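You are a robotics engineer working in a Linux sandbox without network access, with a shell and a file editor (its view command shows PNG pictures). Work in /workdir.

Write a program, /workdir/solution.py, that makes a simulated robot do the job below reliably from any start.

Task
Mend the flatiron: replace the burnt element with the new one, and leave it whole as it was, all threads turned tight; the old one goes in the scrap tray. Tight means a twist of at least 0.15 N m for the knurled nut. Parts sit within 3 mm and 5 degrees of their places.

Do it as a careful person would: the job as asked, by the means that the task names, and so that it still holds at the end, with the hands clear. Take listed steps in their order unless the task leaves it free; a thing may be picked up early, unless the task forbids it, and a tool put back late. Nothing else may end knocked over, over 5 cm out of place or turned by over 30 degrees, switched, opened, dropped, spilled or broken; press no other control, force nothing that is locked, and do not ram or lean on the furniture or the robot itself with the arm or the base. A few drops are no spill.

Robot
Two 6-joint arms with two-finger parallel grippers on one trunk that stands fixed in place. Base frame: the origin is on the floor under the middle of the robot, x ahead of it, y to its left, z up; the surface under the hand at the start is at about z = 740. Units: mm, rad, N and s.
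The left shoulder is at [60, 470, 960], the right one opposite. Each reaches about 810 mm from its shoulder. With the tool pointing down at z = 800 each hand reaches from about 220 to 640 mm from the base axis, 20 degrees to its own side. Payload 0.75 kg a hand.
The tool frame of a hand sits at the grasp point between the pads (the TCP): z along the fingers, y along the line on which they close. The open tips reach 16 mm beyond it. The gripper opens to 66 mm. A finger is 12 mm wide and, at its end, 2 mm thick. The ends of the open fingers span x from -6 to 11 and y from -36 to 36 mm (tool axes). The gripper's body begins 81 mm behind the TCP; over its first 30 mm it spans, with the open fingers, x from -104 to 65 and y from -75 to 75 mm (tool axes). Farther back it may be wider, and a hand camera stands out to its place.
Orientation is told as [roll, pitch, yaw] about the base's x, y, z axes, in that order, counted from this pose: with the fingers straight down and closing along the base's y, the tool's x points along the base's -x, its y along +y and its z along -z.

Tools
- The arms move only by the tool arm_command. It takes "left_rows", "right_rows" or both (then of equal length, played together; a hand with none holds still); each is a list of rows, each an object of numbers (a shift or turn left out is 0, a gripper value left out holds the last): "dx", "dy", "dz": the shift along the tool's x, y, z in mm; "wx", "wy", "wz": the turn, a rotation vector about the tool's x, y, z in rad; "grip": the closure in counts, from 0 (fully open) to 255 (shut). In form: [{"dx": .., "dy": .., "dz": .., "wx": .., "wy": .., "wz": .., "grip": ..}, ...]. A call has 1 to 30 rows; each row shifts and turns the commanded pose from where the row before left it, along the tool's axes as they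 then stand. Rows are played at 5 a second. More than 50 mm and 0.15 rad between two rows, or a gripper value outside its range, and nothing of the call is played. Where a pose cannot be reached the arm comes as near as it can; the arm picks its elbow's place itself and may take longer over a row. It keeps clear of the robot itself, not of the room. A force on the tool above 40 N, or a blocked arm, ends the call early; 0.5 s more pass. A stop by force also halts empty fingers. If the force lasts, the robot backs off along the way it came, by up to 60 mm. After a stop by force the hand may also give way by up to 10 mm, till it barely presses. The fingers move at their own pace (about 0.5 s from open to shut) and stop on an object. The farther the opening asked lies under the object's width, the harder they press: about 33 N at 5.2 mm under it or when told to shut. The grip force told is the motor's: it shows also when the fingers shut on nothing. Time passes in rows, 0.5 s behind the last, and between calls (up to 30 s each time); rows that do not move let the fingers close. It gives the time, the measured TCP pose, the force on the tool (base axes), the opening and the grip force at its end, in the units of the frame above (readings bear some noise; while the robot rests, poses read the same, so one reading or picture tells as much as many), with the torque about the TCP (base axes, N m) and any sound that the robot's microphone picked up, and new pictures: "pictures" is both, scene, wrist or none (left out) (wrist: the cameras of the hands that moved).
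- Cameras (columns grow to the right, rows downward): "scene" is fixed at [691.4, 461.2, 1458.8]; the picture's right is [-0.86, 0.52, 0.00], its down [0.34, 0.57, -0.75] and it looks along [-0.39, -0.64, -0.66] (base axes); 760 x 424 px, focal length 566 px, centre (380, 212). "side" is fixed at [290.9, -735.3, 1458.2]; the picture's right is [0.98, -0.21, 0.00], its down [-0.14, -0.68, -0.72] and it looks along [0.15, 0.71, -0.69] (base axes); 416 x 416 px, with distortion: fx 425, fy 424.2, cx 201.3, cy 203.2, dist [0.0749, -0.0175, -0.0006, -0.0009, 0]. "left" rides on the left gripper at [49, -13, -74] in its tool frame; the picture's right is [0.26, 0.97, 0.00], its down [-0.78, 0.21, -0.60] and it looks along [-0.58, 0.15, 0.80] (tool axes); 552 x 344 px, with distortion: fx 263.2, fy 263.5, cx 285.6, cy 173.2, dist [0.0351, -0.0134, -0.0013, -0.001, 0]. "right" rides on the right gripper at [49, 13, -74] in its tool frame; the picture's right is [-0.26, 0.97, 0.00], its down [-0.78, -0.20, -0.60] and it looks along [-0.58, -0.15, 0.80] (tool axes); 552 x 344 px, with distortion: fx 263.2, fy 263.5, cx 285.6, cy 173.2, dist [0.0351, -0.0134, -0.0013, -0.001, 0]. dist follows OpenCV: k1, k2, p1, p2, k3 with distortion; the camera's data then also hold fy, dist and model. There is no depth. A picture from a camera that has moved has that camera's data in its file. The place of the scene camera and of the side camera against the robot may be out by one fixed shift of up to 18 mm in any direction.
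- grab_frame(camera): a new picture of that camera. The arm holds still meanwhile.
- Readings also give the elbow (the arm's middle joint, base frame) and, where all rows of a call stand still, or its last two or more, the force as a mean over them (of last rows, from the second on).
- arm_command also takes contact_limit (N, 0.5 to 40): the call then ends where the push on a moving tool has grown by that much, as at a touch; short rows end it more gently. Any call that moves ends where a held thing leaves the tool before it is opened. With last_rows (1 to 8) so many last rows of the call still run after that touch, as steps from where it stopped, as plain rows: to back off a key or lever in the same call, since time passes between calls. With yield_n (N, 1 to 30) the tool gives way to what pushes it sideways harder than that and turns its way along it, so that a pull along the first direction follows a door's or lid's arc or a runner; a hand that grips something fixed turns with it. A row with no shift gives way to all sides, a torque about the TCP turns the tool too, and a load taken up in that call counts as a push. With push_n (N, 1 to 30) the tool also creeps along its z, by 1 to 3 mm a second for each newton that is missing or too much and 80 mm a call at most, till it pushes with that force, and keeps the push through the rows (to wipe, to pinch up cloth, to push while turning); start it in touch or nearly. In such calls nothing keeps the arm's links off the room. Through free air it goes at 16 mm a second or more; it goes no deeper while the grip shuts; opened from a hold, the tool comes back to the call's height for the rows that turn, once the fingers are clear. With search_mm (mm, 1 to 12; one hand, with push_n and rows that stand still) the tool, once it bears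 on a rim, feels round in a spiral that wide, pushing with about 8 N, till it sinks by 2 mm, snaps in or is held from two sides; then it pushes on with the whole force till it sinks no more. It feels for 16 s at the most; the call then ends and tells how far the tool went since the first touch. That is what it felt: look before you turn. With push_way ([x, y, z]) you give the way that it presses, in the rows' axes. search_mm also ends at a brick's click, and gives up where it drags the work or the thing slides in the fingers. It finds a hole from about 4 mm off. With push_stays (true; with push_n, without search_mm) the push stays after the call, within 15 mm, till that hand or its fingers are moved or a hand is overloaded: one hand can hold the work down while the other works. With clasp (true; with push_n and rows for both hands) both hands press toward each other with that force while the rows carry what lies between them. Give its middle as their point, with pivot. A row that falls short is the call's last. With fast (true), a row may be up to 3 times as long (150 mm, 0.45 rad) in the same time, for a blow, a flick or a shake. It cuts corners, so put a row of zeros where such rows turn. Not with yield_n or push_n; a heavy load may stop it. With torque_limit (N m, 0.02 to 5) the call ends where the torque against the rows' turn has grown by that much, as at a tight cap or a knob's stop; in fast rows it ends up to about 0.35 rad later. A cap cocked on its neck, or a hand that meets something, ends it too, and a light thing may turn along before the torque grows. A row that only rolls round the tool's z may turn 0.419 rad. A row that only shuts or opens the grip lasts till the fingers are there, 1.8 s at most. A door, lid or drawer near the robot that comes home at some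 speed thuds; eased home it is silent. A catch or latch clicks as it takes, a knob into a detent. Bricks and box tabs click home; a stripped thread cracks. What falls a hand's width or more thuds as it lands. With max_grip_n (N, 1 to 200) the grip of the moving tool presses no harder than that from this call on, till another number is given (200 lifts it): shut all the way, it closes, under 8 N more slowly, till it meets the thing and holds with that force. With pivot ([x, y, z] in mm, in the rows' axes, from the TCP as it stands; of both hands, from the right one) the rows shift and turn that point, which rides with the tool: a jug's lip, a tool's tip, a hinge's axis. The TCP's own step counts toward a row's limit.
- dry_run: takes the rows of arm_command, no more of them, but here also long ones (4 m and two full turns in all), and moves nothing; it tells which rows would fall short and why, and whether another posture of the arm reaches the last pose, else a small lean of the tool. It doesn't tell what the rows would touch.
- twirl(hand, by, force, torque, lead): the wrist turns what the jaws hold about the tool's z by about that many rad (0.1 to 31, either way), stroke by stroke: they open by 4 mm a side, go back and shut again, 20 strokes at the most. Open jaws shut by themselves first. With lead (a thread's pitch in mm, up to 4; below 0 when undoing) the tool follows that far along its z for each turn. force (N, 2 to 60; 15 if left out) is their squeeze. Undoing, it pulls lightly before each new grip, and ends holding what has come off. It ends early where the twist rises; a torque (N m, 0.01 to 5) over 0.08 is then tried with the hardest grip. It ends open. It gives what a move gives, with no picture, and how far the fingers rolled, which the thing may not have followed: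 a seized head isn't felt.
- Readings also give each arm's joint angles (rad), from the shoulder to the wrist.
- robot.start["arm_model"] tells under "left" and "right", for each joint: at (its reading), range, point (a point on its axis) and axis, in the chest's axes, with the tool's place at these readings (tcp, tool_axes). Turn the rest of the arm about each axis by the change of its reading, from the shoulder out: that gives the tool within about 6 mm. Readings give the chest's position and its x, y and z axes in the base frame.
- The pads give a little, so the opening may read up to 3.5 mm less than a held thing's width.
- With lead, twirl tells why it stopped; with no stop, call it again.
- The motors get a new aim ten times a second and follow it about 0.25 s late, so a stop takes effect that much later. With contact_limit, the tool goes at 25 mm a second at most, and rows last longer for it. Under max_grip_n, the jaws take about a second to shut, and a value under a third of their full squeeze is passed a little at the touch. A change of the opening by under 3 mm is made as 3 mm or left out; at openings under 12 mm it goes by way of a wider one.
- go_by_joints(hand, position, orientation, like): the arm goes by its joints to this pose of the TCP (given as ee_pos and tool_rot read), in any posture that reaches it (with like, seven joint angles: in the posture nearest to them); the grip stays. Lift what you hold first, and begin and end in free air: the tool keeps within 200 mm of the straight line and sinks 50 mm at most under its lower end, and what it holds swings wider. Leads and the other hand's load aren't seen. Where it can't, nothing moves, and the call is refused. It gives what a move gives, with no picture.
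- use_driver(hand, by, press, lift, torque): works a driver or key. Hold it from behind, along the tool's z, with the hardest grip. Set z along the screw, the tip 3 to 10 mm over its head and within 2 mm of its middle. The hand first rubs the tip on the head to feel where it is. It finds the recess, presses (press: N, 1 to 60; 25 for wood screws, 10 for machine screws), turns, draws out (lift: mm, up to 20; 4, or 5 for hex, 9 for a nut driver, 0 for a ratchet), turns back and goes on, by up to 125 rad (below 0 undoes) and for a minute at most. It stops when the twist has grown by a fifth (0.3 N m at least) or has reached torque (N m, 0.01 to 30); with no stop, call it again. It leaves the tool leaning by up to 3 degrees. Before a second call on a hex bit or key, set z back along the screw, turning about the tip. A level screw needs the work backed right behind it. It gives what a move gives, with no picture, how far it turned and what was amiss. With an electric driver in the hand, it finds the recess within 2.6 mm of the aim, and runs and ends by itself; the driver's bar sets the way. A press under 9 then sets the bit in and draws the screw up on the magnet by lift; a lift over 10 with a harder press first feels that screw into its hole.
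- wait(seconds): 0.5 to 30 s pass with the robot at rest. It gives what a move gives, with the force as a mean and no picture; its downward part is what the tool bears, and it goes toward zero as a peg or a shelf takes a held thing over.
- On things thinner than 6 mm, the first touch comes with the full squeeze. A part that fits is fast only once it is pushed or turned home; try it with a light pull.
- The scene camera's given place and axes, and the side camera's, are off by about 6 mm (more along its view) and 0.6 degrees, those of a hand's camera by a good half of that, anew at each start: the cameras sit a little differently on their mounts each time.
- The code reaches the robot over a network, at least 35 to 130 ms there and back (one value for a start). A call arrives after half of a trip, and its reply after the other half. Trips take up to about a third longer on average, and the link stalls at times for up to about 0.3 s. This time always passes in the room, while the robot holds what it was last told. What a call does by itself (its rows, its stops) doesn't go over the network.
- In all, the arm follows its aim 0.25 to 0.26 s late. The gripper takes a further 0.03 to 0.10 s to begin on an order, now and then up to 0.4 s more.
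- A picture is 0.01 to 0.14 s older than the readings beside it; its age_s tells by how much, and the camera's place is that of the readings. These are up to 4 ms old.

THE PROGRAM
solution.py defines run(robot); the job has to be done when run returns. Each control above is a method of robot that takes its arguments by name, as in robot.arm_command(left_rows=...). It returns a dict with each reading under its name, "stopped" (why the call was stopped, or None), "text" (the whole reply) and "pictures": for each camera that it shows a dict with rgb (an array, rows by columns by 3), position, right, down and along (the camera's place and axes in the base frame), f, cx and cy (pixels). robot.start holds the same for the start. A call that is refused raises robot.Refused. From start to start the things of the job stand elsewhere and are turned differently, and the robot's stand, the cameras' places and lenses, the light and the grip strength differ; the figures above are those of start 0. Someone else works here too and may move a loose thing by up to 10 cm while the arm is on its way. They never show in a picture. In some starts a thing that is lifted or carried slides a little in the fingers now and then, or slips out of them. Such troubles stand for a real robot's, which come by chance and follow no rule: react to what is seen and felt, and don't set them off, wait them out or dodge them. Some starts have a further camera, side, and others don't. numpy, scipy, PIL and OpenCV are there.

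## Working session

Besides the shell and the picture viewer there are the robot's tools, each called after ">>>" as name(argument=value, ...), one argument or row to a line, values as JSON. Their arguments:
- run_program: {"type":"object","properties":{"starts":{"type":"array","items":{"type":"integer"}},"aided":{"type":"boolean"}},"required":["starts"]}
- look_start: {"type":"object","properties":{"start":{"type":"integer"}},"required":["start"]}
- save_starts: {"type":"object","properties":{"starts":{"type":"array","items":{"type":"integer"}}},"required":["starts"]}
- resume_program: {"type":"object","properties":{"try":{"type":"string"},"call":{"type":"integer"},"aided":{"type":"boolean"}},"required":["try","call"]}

Start 0 reads:
t: 0.0
left_ee_pos: [287.4, 10.4, 1053.2]
left_tool_rot: [0.014, 0.009, -0.005]
left_force: [-0.2, 0.6, 0.5]
left_torque: [-0.02, 0.02, 0.0]
left_gripper_width: 66.0
left_grip_force: 0.0
left_joint angles: [1.11, 0.658, 0.0, 0.602, 0.002, 1.899, 1.105]
left_elbow: [161.9, 263.8, 1161.0]
right_ee_pos: [440.9, -367.6, 1021.5]
right_tool_rot: [-0.005, 0.016, 0.002]
right_force: [-0.2, 0.1, -1.1]
right_torque: [-0.01, 0.0, -0.01]
right_gripper_width: 66.0
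right_grip_force: 0.1
right_joint angles: [0.264, 0.134, 0.0, 1.531, -0.002, 1.494, 0.262]
right_elbow: [156.0, -444.0, 1248.9]
chest position: [-0.0, 0.1, 960.3]
chest axes: [[1.0, 0.0, 0.0], [0.0, 1.0, 0.0], [0.0, 0.0, 1.0]]
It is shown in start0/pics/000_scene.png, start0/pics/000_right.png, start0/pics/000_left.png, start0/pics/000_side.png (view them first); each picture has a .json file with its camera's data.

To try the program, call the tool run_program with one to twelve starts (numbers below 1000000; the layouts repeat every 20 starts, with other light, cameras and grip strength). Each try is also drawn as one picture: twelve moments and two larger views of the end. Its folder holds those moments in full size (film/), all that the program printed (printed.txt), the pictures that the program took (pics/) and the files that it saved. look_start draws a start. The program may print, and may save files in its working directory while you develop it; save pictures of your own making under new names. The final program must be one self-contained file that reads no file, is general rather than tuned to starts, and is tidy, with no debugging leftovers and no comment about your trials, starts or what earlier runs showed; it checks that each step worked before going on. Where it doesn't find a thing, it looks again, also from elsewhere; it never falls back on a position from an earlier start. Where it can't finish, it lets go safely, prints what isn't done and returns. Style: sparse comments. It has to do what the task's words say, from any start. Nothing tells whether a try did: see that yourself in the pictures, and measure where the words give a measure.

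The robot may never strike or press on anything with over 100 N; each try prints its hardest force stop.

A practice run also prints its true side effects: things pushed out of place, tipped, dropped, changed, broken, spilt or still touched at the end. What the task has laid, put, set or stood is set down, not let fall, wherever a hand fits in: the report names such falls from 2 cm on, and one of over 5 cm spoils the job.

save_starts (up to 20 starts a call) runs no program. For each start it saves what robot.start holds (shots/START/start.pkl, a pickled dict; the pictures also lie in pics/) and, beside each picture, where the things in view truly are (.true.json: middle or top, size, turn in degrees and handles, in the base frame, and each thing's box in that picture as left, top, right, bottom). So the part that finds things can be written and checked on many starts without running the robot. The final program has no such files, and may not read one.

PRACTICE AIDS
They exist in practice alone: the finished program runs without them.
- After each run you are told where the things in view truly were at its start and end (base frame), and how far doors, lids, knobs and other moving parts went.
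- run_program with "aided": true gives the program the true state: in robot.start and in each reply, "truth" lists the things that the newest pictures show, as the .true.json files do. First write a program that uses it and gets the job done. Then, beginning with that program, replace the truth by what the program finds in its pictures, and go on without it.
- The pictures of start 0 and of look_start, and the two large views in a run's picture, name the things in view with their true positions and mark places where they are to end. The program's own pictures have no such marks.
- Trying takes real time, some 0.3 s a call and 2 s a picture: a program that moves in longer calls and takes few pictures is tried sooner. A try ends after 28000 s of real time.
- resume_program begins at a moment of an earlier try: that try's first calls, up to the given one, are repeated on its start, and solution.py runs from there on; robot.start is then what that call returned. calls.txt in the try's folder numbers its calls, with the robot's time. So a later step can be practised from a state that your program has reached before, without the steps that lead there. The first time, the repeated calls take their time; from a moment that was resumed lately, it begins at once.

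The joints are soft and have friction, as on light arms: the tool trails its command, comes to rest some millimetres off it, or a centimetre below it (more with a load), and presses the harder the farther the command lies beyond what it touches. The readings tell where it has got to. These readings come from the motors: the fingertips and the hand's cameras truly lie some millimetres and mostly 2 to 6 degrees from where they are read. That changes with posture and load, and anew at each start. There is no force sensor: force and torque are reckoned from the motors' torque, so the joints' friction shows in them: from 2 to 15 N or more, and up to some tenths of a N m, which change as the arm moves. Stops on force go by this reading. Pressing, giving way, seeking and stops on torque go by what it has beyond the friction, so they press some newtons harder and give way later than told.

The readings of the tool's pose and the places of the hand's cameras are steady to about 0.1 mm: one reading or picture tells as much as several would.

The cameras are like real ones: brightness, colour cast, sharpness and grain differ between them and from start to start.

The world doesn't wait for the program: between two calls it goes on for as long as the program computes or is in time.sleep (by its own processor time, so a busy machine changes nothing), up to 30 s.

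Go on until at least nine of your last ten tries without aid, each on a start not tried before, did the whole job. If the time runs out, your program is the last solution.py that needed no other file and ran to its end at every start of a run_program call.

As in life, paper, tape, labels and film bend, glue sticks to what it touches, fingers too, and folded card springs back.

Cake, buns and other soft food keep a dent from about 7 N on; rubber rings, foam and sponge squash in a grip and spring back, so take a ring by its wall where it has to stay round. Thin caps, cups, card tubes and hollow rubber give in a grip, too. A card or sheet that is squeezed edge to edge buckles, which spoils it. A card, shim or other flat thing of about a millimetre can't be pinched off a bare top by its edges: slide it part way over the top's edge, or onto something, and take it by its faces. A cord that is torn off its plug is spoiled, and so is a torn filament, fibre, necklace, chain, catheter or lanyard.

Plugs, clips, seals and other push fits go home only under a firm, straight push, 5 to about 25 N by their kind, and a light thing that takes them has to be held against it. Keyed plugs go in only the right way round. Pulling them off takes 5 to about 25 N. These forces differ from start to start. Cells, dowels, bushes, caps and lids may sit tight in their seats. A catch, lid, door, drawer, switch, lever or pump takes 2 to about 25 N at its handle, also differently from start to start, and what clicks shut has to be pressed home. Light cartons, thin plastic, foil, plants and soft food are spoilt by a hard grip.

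```bash
cd /workdir; ls -laR . | head -50; for f in start0/pics/*.json; do echo $f; cat $f; echo; done; nproc; free -g; python3 -V
```

```text
.:
total 16
drwxr-xr-x  4 agent agent 4096 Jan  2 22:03 .
drwxr-xr-x 22 root  root  4096 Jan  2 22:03 ..
drwxr-xr-x  2 agent agent 4096 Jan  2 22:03 pics
drwxr-xr-x  3 agent agent 4096 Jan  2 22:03 start0

./pics:
total 8
drwxr-xr-x 2 agent agent 4096 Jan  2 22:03 .
drwxr-xr-x 4 agent agent 4096 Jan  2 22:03 ..

./start0:
total 12
drwxr-xr-x 3 agent agent 4096 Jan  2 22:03 .
drwxr-xr-x 4 agent agent 4096 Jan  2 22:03 ..
drwxr-xr-x 2 agent agent 4096 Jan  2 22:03 pics

./start0/pics:
total 1396
drwxr-xr-x 2 agent agent   4096 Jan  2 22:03 .
drwxr-xr-x 3 agent agent   4096 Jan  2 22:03 ..
-rw-r--r-- 1 agent agent    273 Jan  1  1970 000_left.json
-rw-r--r-- 1 agent agent 292734 Jan  1  1970 000_left.png
-rw-r--r-- 1 agent agent    278 Jan  1  1970 000_right.json
-rw-r--r-- 1 agent agent 285106 Jan  1  1970 000_right.png
-rw-r--r-- 1 agent agent    195 Jan  1  1970 000_scene.json
-rw-r--r-- 1 agent agent 537507 Jan  1  1970 000_scene.png
-rw-r--r-- 1 agent agent    275 Jan  1  1970 000_side.json
-rw-r--r-- 1 agent agent 280007 Jan  1  1970 000_side.png
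start0/pics/000_left.json
{"position": [239.0, -4.0, 1126.6], "right": [-0.2508, 0.9679, 0.0148], "down": [0.7824, 0.1937, 0.592], "along": [0.5701, 0.1601, -0.8058], "f": 263.2, "cx": 285.6, "cy": 173.2, "fy": 263.5, "dist": [0.0351, -0.0134, -0.0013, -0.001, 0], "model": "radial", "age_s": 0.029}
start0/pics/000_right.json
{"position": [393.6, -354.6, 1097.6], "right": [0.2538, 0.9672, -0.0109], "down": [0.7859, -0.1996, 0.5853], "along": [0.5639, -0.1571, -0.8108], "f": 263.2, "cx": 285.6, "cy": 173.2, "fy": 263.5, "dist": [0.0351, -0.0134, -0.0013, -0.001, 0], "model": "radial", "age_s": 0.044}
start0/pics/000_scene.json
{"position": [691.4, 461.2, 1458.8], "right": [-0.8563, 0.5165, 0.0], "down": [0.3427, 0.568, -0.7483], "along": [-0.3865, -0.6407, -0.6634], "f": 566.0, "cx": 380.0, "cy": 212.0, "age_s": 0.105}
start0/pics/000_side.json
{"position": [290.9, -735.3, 1458.2], "right": [0.9782, -0.2075, 0.0], "down": [-0.1434, -0.6759, -0.7229], "along": [0.15, 0.7072, -0.6909], "f": 425.0, "cx": 201.3, "cy": 203.2, "fy": 424.2, "dist": [0.0749, -0.0175, -0.0006, -0.0009, 0], "model": "radial", "age_s": 0.108}
2
               total        used        free      shared  buff/cache   available
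Mem:               3           0           3           0           0           3
Swap:              0           0           0
Python 3.13.15
```

View /workdir/start0/pics/000_scene.png

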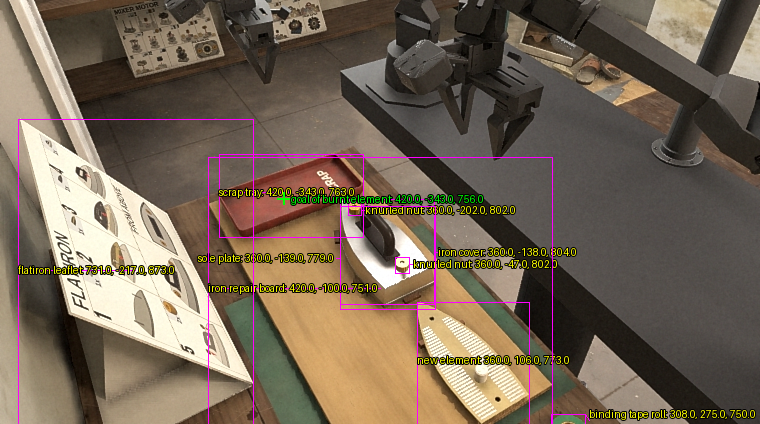

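View /workdir/start0/pics/000_right.png

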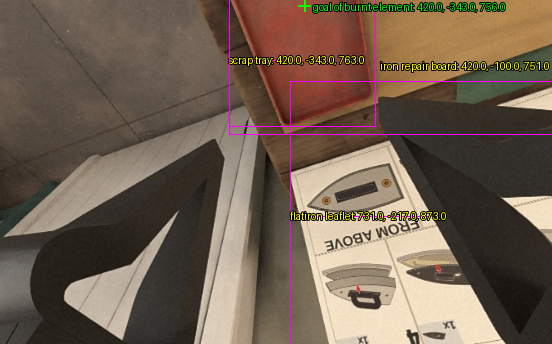

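View /workdir/start0/pics/000_left.png

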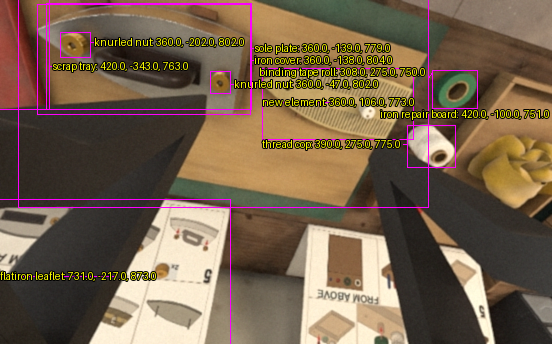

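View /workdir/start0/pics/000_side.png

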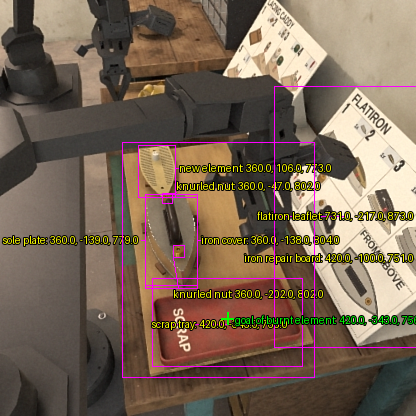

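>>> save_starts(
  starts=[0,1,2,3,4,5,6,7,8,9,10,11,12,13,14,15,16,17,18,19],
)

```text
shots/0: start.pkl, pics/000_scene.true.json, pics/000_right.true.json, pics/000_left.true.json, pics/000_side.true.json
shots/1: start.pkl, pics/000_scene.true.json, pics/000_right.true.json, pics/000_left.true.json, pics/000_side.true.json
shots/2: start.pkl, pics/000_scene.true.json, pics/000_right.true.json, pics/000_left.true.json, pics/000_side.true.json
shots/3: start.pkl, pics/000_scene.true.json, pics/000_right.true.json, pics/000_left.true.json, pics/000_side.true.json
shots/4: start.pkl, pics/000_scene.true.json, pics/000_right.true.json, pics/000_left.true.json, pics/000_side.true.json
shots/5: start.pkl, pics/000_scene.true.json, pics/000_right.true.json, pics/000_left.true.json, pics/000_side.true.json
shots/6: start.pkl, pics/000_scene.true.json, pics/000_right.true.json, pics/000_left.true.json, pics/000_side.true.json
shots/7: start.pkl, pics/000_scene.true.json, pics/000_right.true.json, pics/000_left.true.json, pics/000_side.true.json
shots/8: start.pkl, pics/000_scene.true.json, pics/000_right.true.json, pics/000_left.true.json, pics/000_side.true.json
shots/9: start.pkl, pics/000_scene.true.json, pics/000_right.true.json, pics/000_left.true.json, pics/000_side.true.json
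shots/10: start.pkl, pics/000_scene.true.json, pics/000_right.true.json, pics/000_left.true.json, pics/000_side.true.json
shots/11: start.pkl, pics/000_scene.true.json, pics/000_right.true.json, pics/000_left.true.json, pics/000_side.true.json
shots/12: start.pkl, pics/000_scene.true.json, pics/000_right.true.json, pics/000_left.true.json, pics/000_side.true.json
shots/13: start.pkl, pics/000_scene.true.json, pics/000_right.true.json, pics/000_left.true.json, pics/000_side.true.json
shots/14: start.pkl, pics/000_scene.true.json, pics/000_right.true.json, pics/000_left.true.json, pics/000_side.true.json
shots/15: start.pkl, pics/000_scene.true.json, pics/000_right.true.json, pics/000_left.true.json, pics/000_side.true.json
shots/16: start.pkl, pics/000_scene.true.json, pics/000_right.true.json, pics/000_left.true.json, pics/000_side.true.json
shots/17: start.pkl, pics/000_scene.true.json, pics/000_right.true.json, pics/000_left.true.json, pics/000_side.true.json
shots/18: start.pkl, pics/000_scene.true.json, pics/000_right.true.json, pics/000_left.true.json, pics/000_side.true.json
shots/19: start.pkl, pics/000_scene.true.json, pics/000_right.true.json, pics/000_left.true.json, pics/000_side.true.json
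```

```bash
cd /workdir; ls -R shots/0; for f in shots/0/pics/*.true.json; do echo $f; cat $f; echo; done; python3 -c "
import pickle,pprint
d=pickle.load(open('shots/0/start.pkl','rb'))
for k,v in d.items():
    if k=='pictures':
        for c,p in v.items(): print(c,{a:(b.shape if a=='rgb' else b) for a,b in p.items()})
    else: print(k, v)
"; pip list 2>/dev/null
```

```text
shots/0:
pics
start.pkl

shots/0/pics:
000_left.json
000_left.png
000_left.true.json
000_right.json
000_right.png
000_right.true.json
000_scene.json
000_scene.png
000_scene.true.json
000_side.json
000_side.png
000_side.true.json
shots/0/pics/000_left.true.json
{"time_s": 0.0, "things": [{"name": "new element", "centre": [360.0, 106.0, 773.0], "size": [207.0, 90.0, 22.0], "yaw": -90.0, "tilt": 0, "foot_top_z": [762.0, 784.0], "box": [262, 68, 413, 139]}, {"name": "iron cover", "centre": [360.0, -138.0, 804.0], "size": [230.0, 106.0, 83.0], "yaw": -90.0, "tilt": 0, "foot_top_z": [762.0, 846.0], "box": [37, 4, 250, 114]}, {"name": "knurled nut", "centre": [360.0, -202.0, 802.0], "size": [22.0, 22.0, 16.0], "yaw": -90.0, "tilt": 0, "foot_top_z": [794.0, 810.0], "box": [60, 32, 90, 57]}, {"name": "knurled nut", "centre": [360.0, -47.0, 802.0], "size": [22.0, 22.0, 16.0], "yaw": -90.0, "tilt": 0, "foot_top_z": [794.0, 810.0], "box": [210, 71, 230, 93]}, {"name": "scrap", "top": [420.0, -343.0, 756.0], "size": [119.0, 244.0], "yaw": -90.0}, {"name": "scrap tray", "centre": [420.0, -343.0, 763.0], "size": [125.0, 250.0, 22.0], "yaw": -90.0, "tilt": 0, "foot_top_z": [752.0, 774.0], "box": [-1, -7, 49, 109]}, {"name": "sole plate", "centre": [360.0, -139.0, 779.0], "size": [233.0, 108.0, 55.0], "yaw": -90.0, "tilt": 0, "foot_top_z": [752.0, 807.0], "box": [46, 3, 251, 109]}, {"name": "iron repair board",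 "centre": [420.0, -100.0, 751.0], "size": [620.0, 290.0, 22.0], "yaw": -90.0, "tilt": 0, "foot_top_z": [740.0, 762.0], "box": [18, -7, 428, 207]}, {"name": "flatiron leaflet", "centre": [731.0, -217.0, 873.0], "size": [420.0, 193.0, 265.0], "yaw": -89.0, "tilt": 0, "foot_top_z": [740.0, 1005.0], "box": [-1, 199, 230, 352]}, {"name": "thread cop", "centre": [390.0, 275.0, 775.0], "size": [44.0, 44.0, 70.0], "yaw": -90.0, "tilt": 0, "foot_top_z": [740.0, 810.0], "box": [407, 125, 455, 167]}, {"name": "binding tape roll", "centre": [308.0, 275.0, 750.0], "size": [50.0, 50.0, 20.0], "yaw": -90.0, "tilt": 0, "foot_top_z": [740.0, 760.0], "box": [432, 70, 477, 108]}]}
shots/0/pics/000_right.true.json
{"time_s": 0.0, "things": [{"name": "new element", "centre": [360.0, 106.0, 773.0], "size": [207.0, 90.0, 22.0], "yaw": -90.0, "tilt": 0, "foot_top_z": [762.0, 784.0]}, {"name": "iron cover", "centre": [360.0, -138.0, 804.0], "size": [230.0, 106.0, 83.0], "yaw": -90.0, "tilt": 0, "foot_top_z": [762.0, 846.0]}, {"name": "knurled nut", "centre": [360.0, -202.0, 802.0], "size": [22.0, 22.0, 16.0], "yaw": -90.0, "tilt": 0, "foot_top_z": [794.0, 810.0]}, {"name": "knurled nut", "centre": [360.0, -47.0, 802.0], "size": [22.0, 22.0, 16.0], "yaw": -90.0, "tilt": 0, "foot_top_z": [794.0, 810.0]}, {"name": "scrap", "top": [420.0, -343.0, 756.0], "size": [119.0, 244.0], "yaw": -90.0}, {"name": "scrap tray", "centre": [420.0, -343.0, 763.0], "size": [125.0, 250.0, 22.0], "yaw": -90.0, "tilt": 0, "foot_top_z": [752.0, 774.0], "box": [229, -5, 375, 126]}, {"name": "sole plate", "centre": [360.0, -139.0, 779.0], "size": [233.0, 108.0, 55.0], "yaw": -90.0, "tilt": 0, "foot_top_z": [752.0, 807.0]}, {"name": "iron repair board", "centre": [420.0, -100.0, 751.0], "size": [620.0, 290.0, 22.0], "yaw":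 -90.0, "tilt": 0, "foot_top_z": [740.0, 762.0], "box": [229, -7, 570, 134]}, {"name": "flatiron leaflet", "centre": [731.0, -217.0, 873.0], "size": [420.0, 193.0, 265.0], "yaw": -89.0, "tilt": 0, "foot_top_z": [740.0, 1005.0], "box": [290, 81, 571, 351]}, {"name": "thread cop", "centre": [390.0, 275.0, 775.0], "size": [44.0, 44.0, 70.0], "yaw": -90.0, "tilt": 0, "foot_top_z": [740.0, 810.0]}, {"name": "binding tape roll", "centre": [308.0, 275.0, 750.0], "size": [50.0, 50.0, 20.0], "yaw": -90.0, "tilt": 0, "foot_top_z": [740.0, 760.0]}]}
shots/0/pics/000_scene.true.json
{"time_s": 0.0, "things": [{"name": "new element", "centre": [360.0, 106.0, 773.0], "size": [207.0, 90.0, 22.0], "yaw": -90.0, "tilt": 0, "foot_top_z": [762.0, 784.0], "box": [417, 302, 529, 424]}, {"name": "iron cover", "centre": [360.0, -138.0, 804.0], "size": [230.0, 106.0, 83.0], "yaw": -90.0, "tilt": 0, "foot_top_z": [762.0, 846.0], "box": [340, 199, 434, 304]}, {"name": "knurled nut", "centre": [360.0, -202.0, 802.0], "size": [22.0, 22.0, 16.0], "yaw": -90.0, "tilt": 0, "foot_top_z": [794.0, 810.0], "box": [348, 202, 361, 215]}, {"name": "knurled nut", "centre": [360.0, -47.0, 802.0], "size": [22.0, 22.0, 16.0], "yaw": -90.0, "tilt": 0, "foot_top_z": [794.0, 810.0], "box": [395, 257, 409, 273]}, {"name": "scrap", "top": [420.0, -343.0, 756.0], "size": [119.0, 244.0], "yaw": -90.0}, {"name": "scrap tray", "centre": [420.0, -343.0, 763.0], "size": [125.0, 250.0, 22.0], "yaw": -90.0, "tilt": 0, "foot_top_z": [752.0, 774.0], "box": [219, 154, 363, 237]}, {"name": "sole plate", "centre": [360.0, -139.0, 779.0], "size": [233.0, 108.0, 55.0], "yaw": -90.0, "tilt": 0, "foot_top_z": [752.0, 807.0], "box": [340, 206, 435, 309]}, {"name": "iron repair board", "centre": [420.0, -100.0, 751.0], "size": [620.0,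 290.0, 22.0], "yaw": -90.0, "tilt": 0, "foot_top_z": [740.0, 762.0], "box": [208, 157, 552, 424]}, {"name": "flatiron leaflet", "centre": [731.0, -217.0, 873.0], "size": [420.0, 193.0, 265.0], "yaw": -89.0, "tilt": 0, "foot_top_z": [740.0, 1005.0], "box": [18, 119, 253, 424]}, {"name": "thread cop", "centre": [390.0, 275.0, 775.0], "size": [44.0, 44.0, 70.0], "yaw": -90.0, "tilt": 0, "foot_top_z": [740.0, 810.0]}, {"name": "binding tape roll", "centre": [308.0, 275.0, 750.0], "size": [50.0, 50.0, 20.0], "yaw": -90.0, "tilt": 0, "foot_top_z": [740.0, 760.0], "box": [551, 414, 585, 424]}]}
shots/0/pics/000_side.true.json
{"time_s": 0.0, "things": [{"name": "new element", "centre": [360.0, 106.0, 773.0], "size": [207.0, 90.0, 22.0], "yaw": -90.0, "tilt": 0, "foot_top_z": [762.0, 784.0], "box": [138, 145, 175, 197]}, {"name": "iron cover", "centre": [360.0, -138.0, 804.0], "size": [230.0, 106.0, 83.0], "yaw": -90.0, "tilt": 0, "foot_top_z": [762.0, 846.0], "box": [145, 194, 197, 285]}, {"name": "knurled nut", "centre": [360.0, -202.0, 802.0], "size": [22.0, 22.0, 16.0], "yaw": -90.0, "tilt": 0, "foot_top_z": [794.0, 810.0], "box": [173, 245, 184, 257]}, {"name": "knurled nut", "centre": [360.0, -47.0, 802.0], "size": [22.0, 22.0, 16.0], "yaw": -90.0, "tilt": 0, "foot_top_z": [794.0, 810.0], "box": [162, 193, 172, 203]}, {"name": "scrap", "top": [420.0, -343.0, 756.0], "size": [119.0, 244.0], "yaw": -90.0}, {"name": "scrap tray", "centre": [420.0, -343.0, 763.0], "size": [125.0, 250.0, 22.0], "yaw": -90.0, "tilt": 0, "foot_top_z": [752.0, 774.0], "box": [152, 278, 302, 366]}, {"name": "sole plate", "centre": [360.0, -139.0, 779.0], "size": [233.0, 108.0, 55.0], "yaw": -90.0, "tilt": 0, "foot_top_z": [752.0, 807.0], "box": [145, 197, 197, 288]}, {"name": "iron repair board",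 "centre": [420.0, -100.0, 751.0], "size": [620.0, 290.0, 22.0], "yaw": -90.0, "tilt": 0, "foot_top_z": [740.0, 762.0], "box": [122, 142, 314, 377]}, {"name": "flatiron leaflet", "centre": [731.0, -217.0, 873.0], "size": [420.0, 193.0, 265.0], "yaw": -89.0, "tilt": 0, "foot_top_z": [740.0, 1005.0], "box": [274, 86, 419, 347]}, {"name": "thread cop", "centre": [390.0, 275.0, 775.0], "size": [44.0, 44.0, 70.0], "yaw": -90.0, "tilt": 0, "foot_top_z": [740.0, 810.0]}, {"name": "binding tape roll", "centre": [308.0, 275.0, 750.0], "size": [50.0, 50.0, 20.0], "yaw": -90.0, "tilt": 0, "foot_top_z": [740.0, 760.0]}]}
stopped None
text t: 0.0
left_ee_pos: [287.4, 10.4, 1053.2]
left_tool_rot: [0.014, 0.009, -0.005]
left_force: [-0.2, 0.6, 0.5]
left_torque: [-0.02, 0.02, 0.0]
left_gripper_width: 66.0
left_grip_force: 0.0
left_joint angles: [1.11, 0.658, 0.0, 0.602, 0.002, 1.899, 1.105]
left_elbow: [161.9, 263.8, 1161.0]
right_ee_pos: [440.9, -367.6, 1021.5]
right_tool_rot: [-0.005, 0.016, 0.002]
right_force: [-0.2, 0.1, -1.1]
right_torque: [-0.01, 0.0, -0.01]
right_gripper_width: 66.0
right_grip_force: 0.1
right_joint angles: [0.264, 0.134, 0.0, 1.531, -0.002, 1.494, 0.262]
right_elbow: [156.0, -444.0, 1248.9]
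chest position: [-0.0, 0.1, 960.3]
chest axes: [[1.0, 0.0, 0.0], [0.0, 1.0, 0.0], [0.0, 0.0, 1.0]]
t 0.0
left_ee_pos [287.4, 10.4, 1053.2]
left_tool_rot [0.014, 0.009, -0.005]
left_force [-0.2, 0.6, 0.5]
left_torque [-0.02, 0.02, 0.0]
left_gripper_width 66.0
left_grip_force 0.0
left_joint angles [1.11, 0.658, 0.0, 0.602, 0.002, 1.899, 1.105]
left_elbow [161.9, 263.8, 1161.0]
right_ee_pos [440.9, -367.6, 1021.5]
right_tool_rot [-0.005, 0.016, 0.002]
right_force [-0.2, 0.1, -1.1]
right_torque [-0.01, 0.0, -0.01]
right_gripper_width 66.0
right_grip_force 0.1
right_joint angles [0.264, 0.134, 0.0, 1.531, -0.002, 1.494, 0.262]
right_elbow [156.0, -444.0, 1248.9]
chest position [-0.0, 0.1, 960.3]
chest axes [[1.0, 0.0, 0.0], [0.0, 1.0, 0.0], [0.0, 0.0, 1.0]]
scene {'position': array([ 691.4,  461.2, 1458.8]), 'right': array([-0.8563,  0.5165,  0.    ]), 'down': array([ 0.3427,  0.568 , -0.7483]), 'along': array([-0.3865, -0.6407, -0.6634]), 'f': 566.0, 'cx': 380.0, 'cy': 212.0, 'age_s': 0.105, 'rgb': (424, 760, 3)}
right {'position': array([ 393.6, -354.6, 1097.6]), 'right': array([ 0.2538,  0.9672, -0.0109]), 'down': array([ 0.7859, -0.1996,  0.5853]), 'along': array([ 0.5639, -0.1571, -0.8108]), 'f': 263.2, 'cx': 285.6, 'cy': 173.2, 'fy': 263.5, 'dist': array([ 0.0351, -0.0134, -0.0013, -0.001 ,  0.    ]), 'model': 'radial', 'age_s': 0.044, 'rgb': (344, 552, 3)}
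left {'position': array([ 239. ,   -4. , 1126.6]), 'right': array([-0.2508,  0.9679,  0.0148]), 'down': array([0.7824, 0.1937, 0.592 ]), 'along': array([ 0.5701,  0.1601, -0.8058]), 'f': 263.2, 'cx': 285.6, 'cy': 173.2, 'fy': 263.5, 'dist': array([ 0.0351, -0.0134, -0.0013, -0.001 ,  0.    ]), 'model': 'radial', 'age_s': 0.029, 'rgb': (344, 552, 3)}
side {'position': array([ 290.9, -735.3, 1458.2]), 'right': array([ 0.9782, -0.2075,  0.    ]), 'down': array([-0.1434, -0.6759, -0.7229]), 'along': array([ 0.15  ,  0.7072, -0.6909]), 'f': 425.0, 'cx': 201.3, 'cy': 203.2, 'fy': 424.2, 'dist': array([ 0.0749, -0.0175, -0.0006, -0.0009,  0.    ]), 'model': 'radial', 'age_s': 0.108, 'rgb': (416, 416, 3)}
arm_model {'left': {'at': [1.11038, 0.65747, 0.00017, 0.60196, 0.00175, 1.89874, 1.10427], 'range': [[-3.05433, 3.05433], [-1.81514, 1.22173], [0.0, 0.0], [0.03491, 3.10669], [-3.05433, 3.05433], [-1.8326, 2.19911], [-3.05433, 3.05433]], 'point': [[60.0, 470.0, -48.1], [60.0, 470.0, 0.0], [60.0, 470.0, 0.0], [162.4, 263.5, 201.1], [247.0, 93.0, 262.4], [289.3, 7.7, 293.0], [288.4, 9.2, 188.3]], 'axis': [[0.0, 0.0, -1.0], [0.8959, 0.4443, 0.0], [0.0, 0.0, 0.0], [0.8959, 0.4443, 0.0], [-0.423, 0.8528, -0.3065], [0.8961, 0.4438, -0.0017], [0.0088, -0.014, 0.9999]], 'slides': [False, False, False, False, False, False, False], 'tcp': [287.6, 10.5, 93.3], 'tool_axes': [[-1.0, 0.0057, 0.0081], [0.0059, 0.9999, 0.014], [-0.008, 0.014, -0.9999]]}, 'right': {'at': [0.26372, 0.13387, 0.0, 1.531, -0.00157, 1.49365, 0.2611], 'range': [[-3.05433, 3.05433], [-1.81514, 1.22173], [0.0, 0.0], [0.03491, 3.10669], [-3.05433, 3.05433], [-1.8326, 2.19911], [-3.05433, 3.05433]], 'point': [[60.0, -470.0, -48.0], [60.0, -470.0, 0.0], [60.0, -470.0, 0.0], [155.6, -444.2, 289.4], [347.9, -392.3, 270.6],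 [444.0, -366.3, 261.2], [442.3, -367.0, 156.4]], 'axis': [[0.0, 0.0, 1.0], [-0.2607, 0.9654, 0.0], [0.0, 0.0, 0.0], [-0.2607, 0.9654, 0.0], [0.9612, 0.2595, -0.094], [-0.2608, 0.9654, -0.0016], [-0.016, -0.006, -0.9999]], 'slides': [False, False, False, False, False, False, False], 'tcp': [440.9, -367.5, 61.5], 'tool_axes': [[-0.9999, -0.0019, 0.0152], [-0.002, 1.0, -0.006], [-0.0152, -0.006, -0.9999]]}}
```

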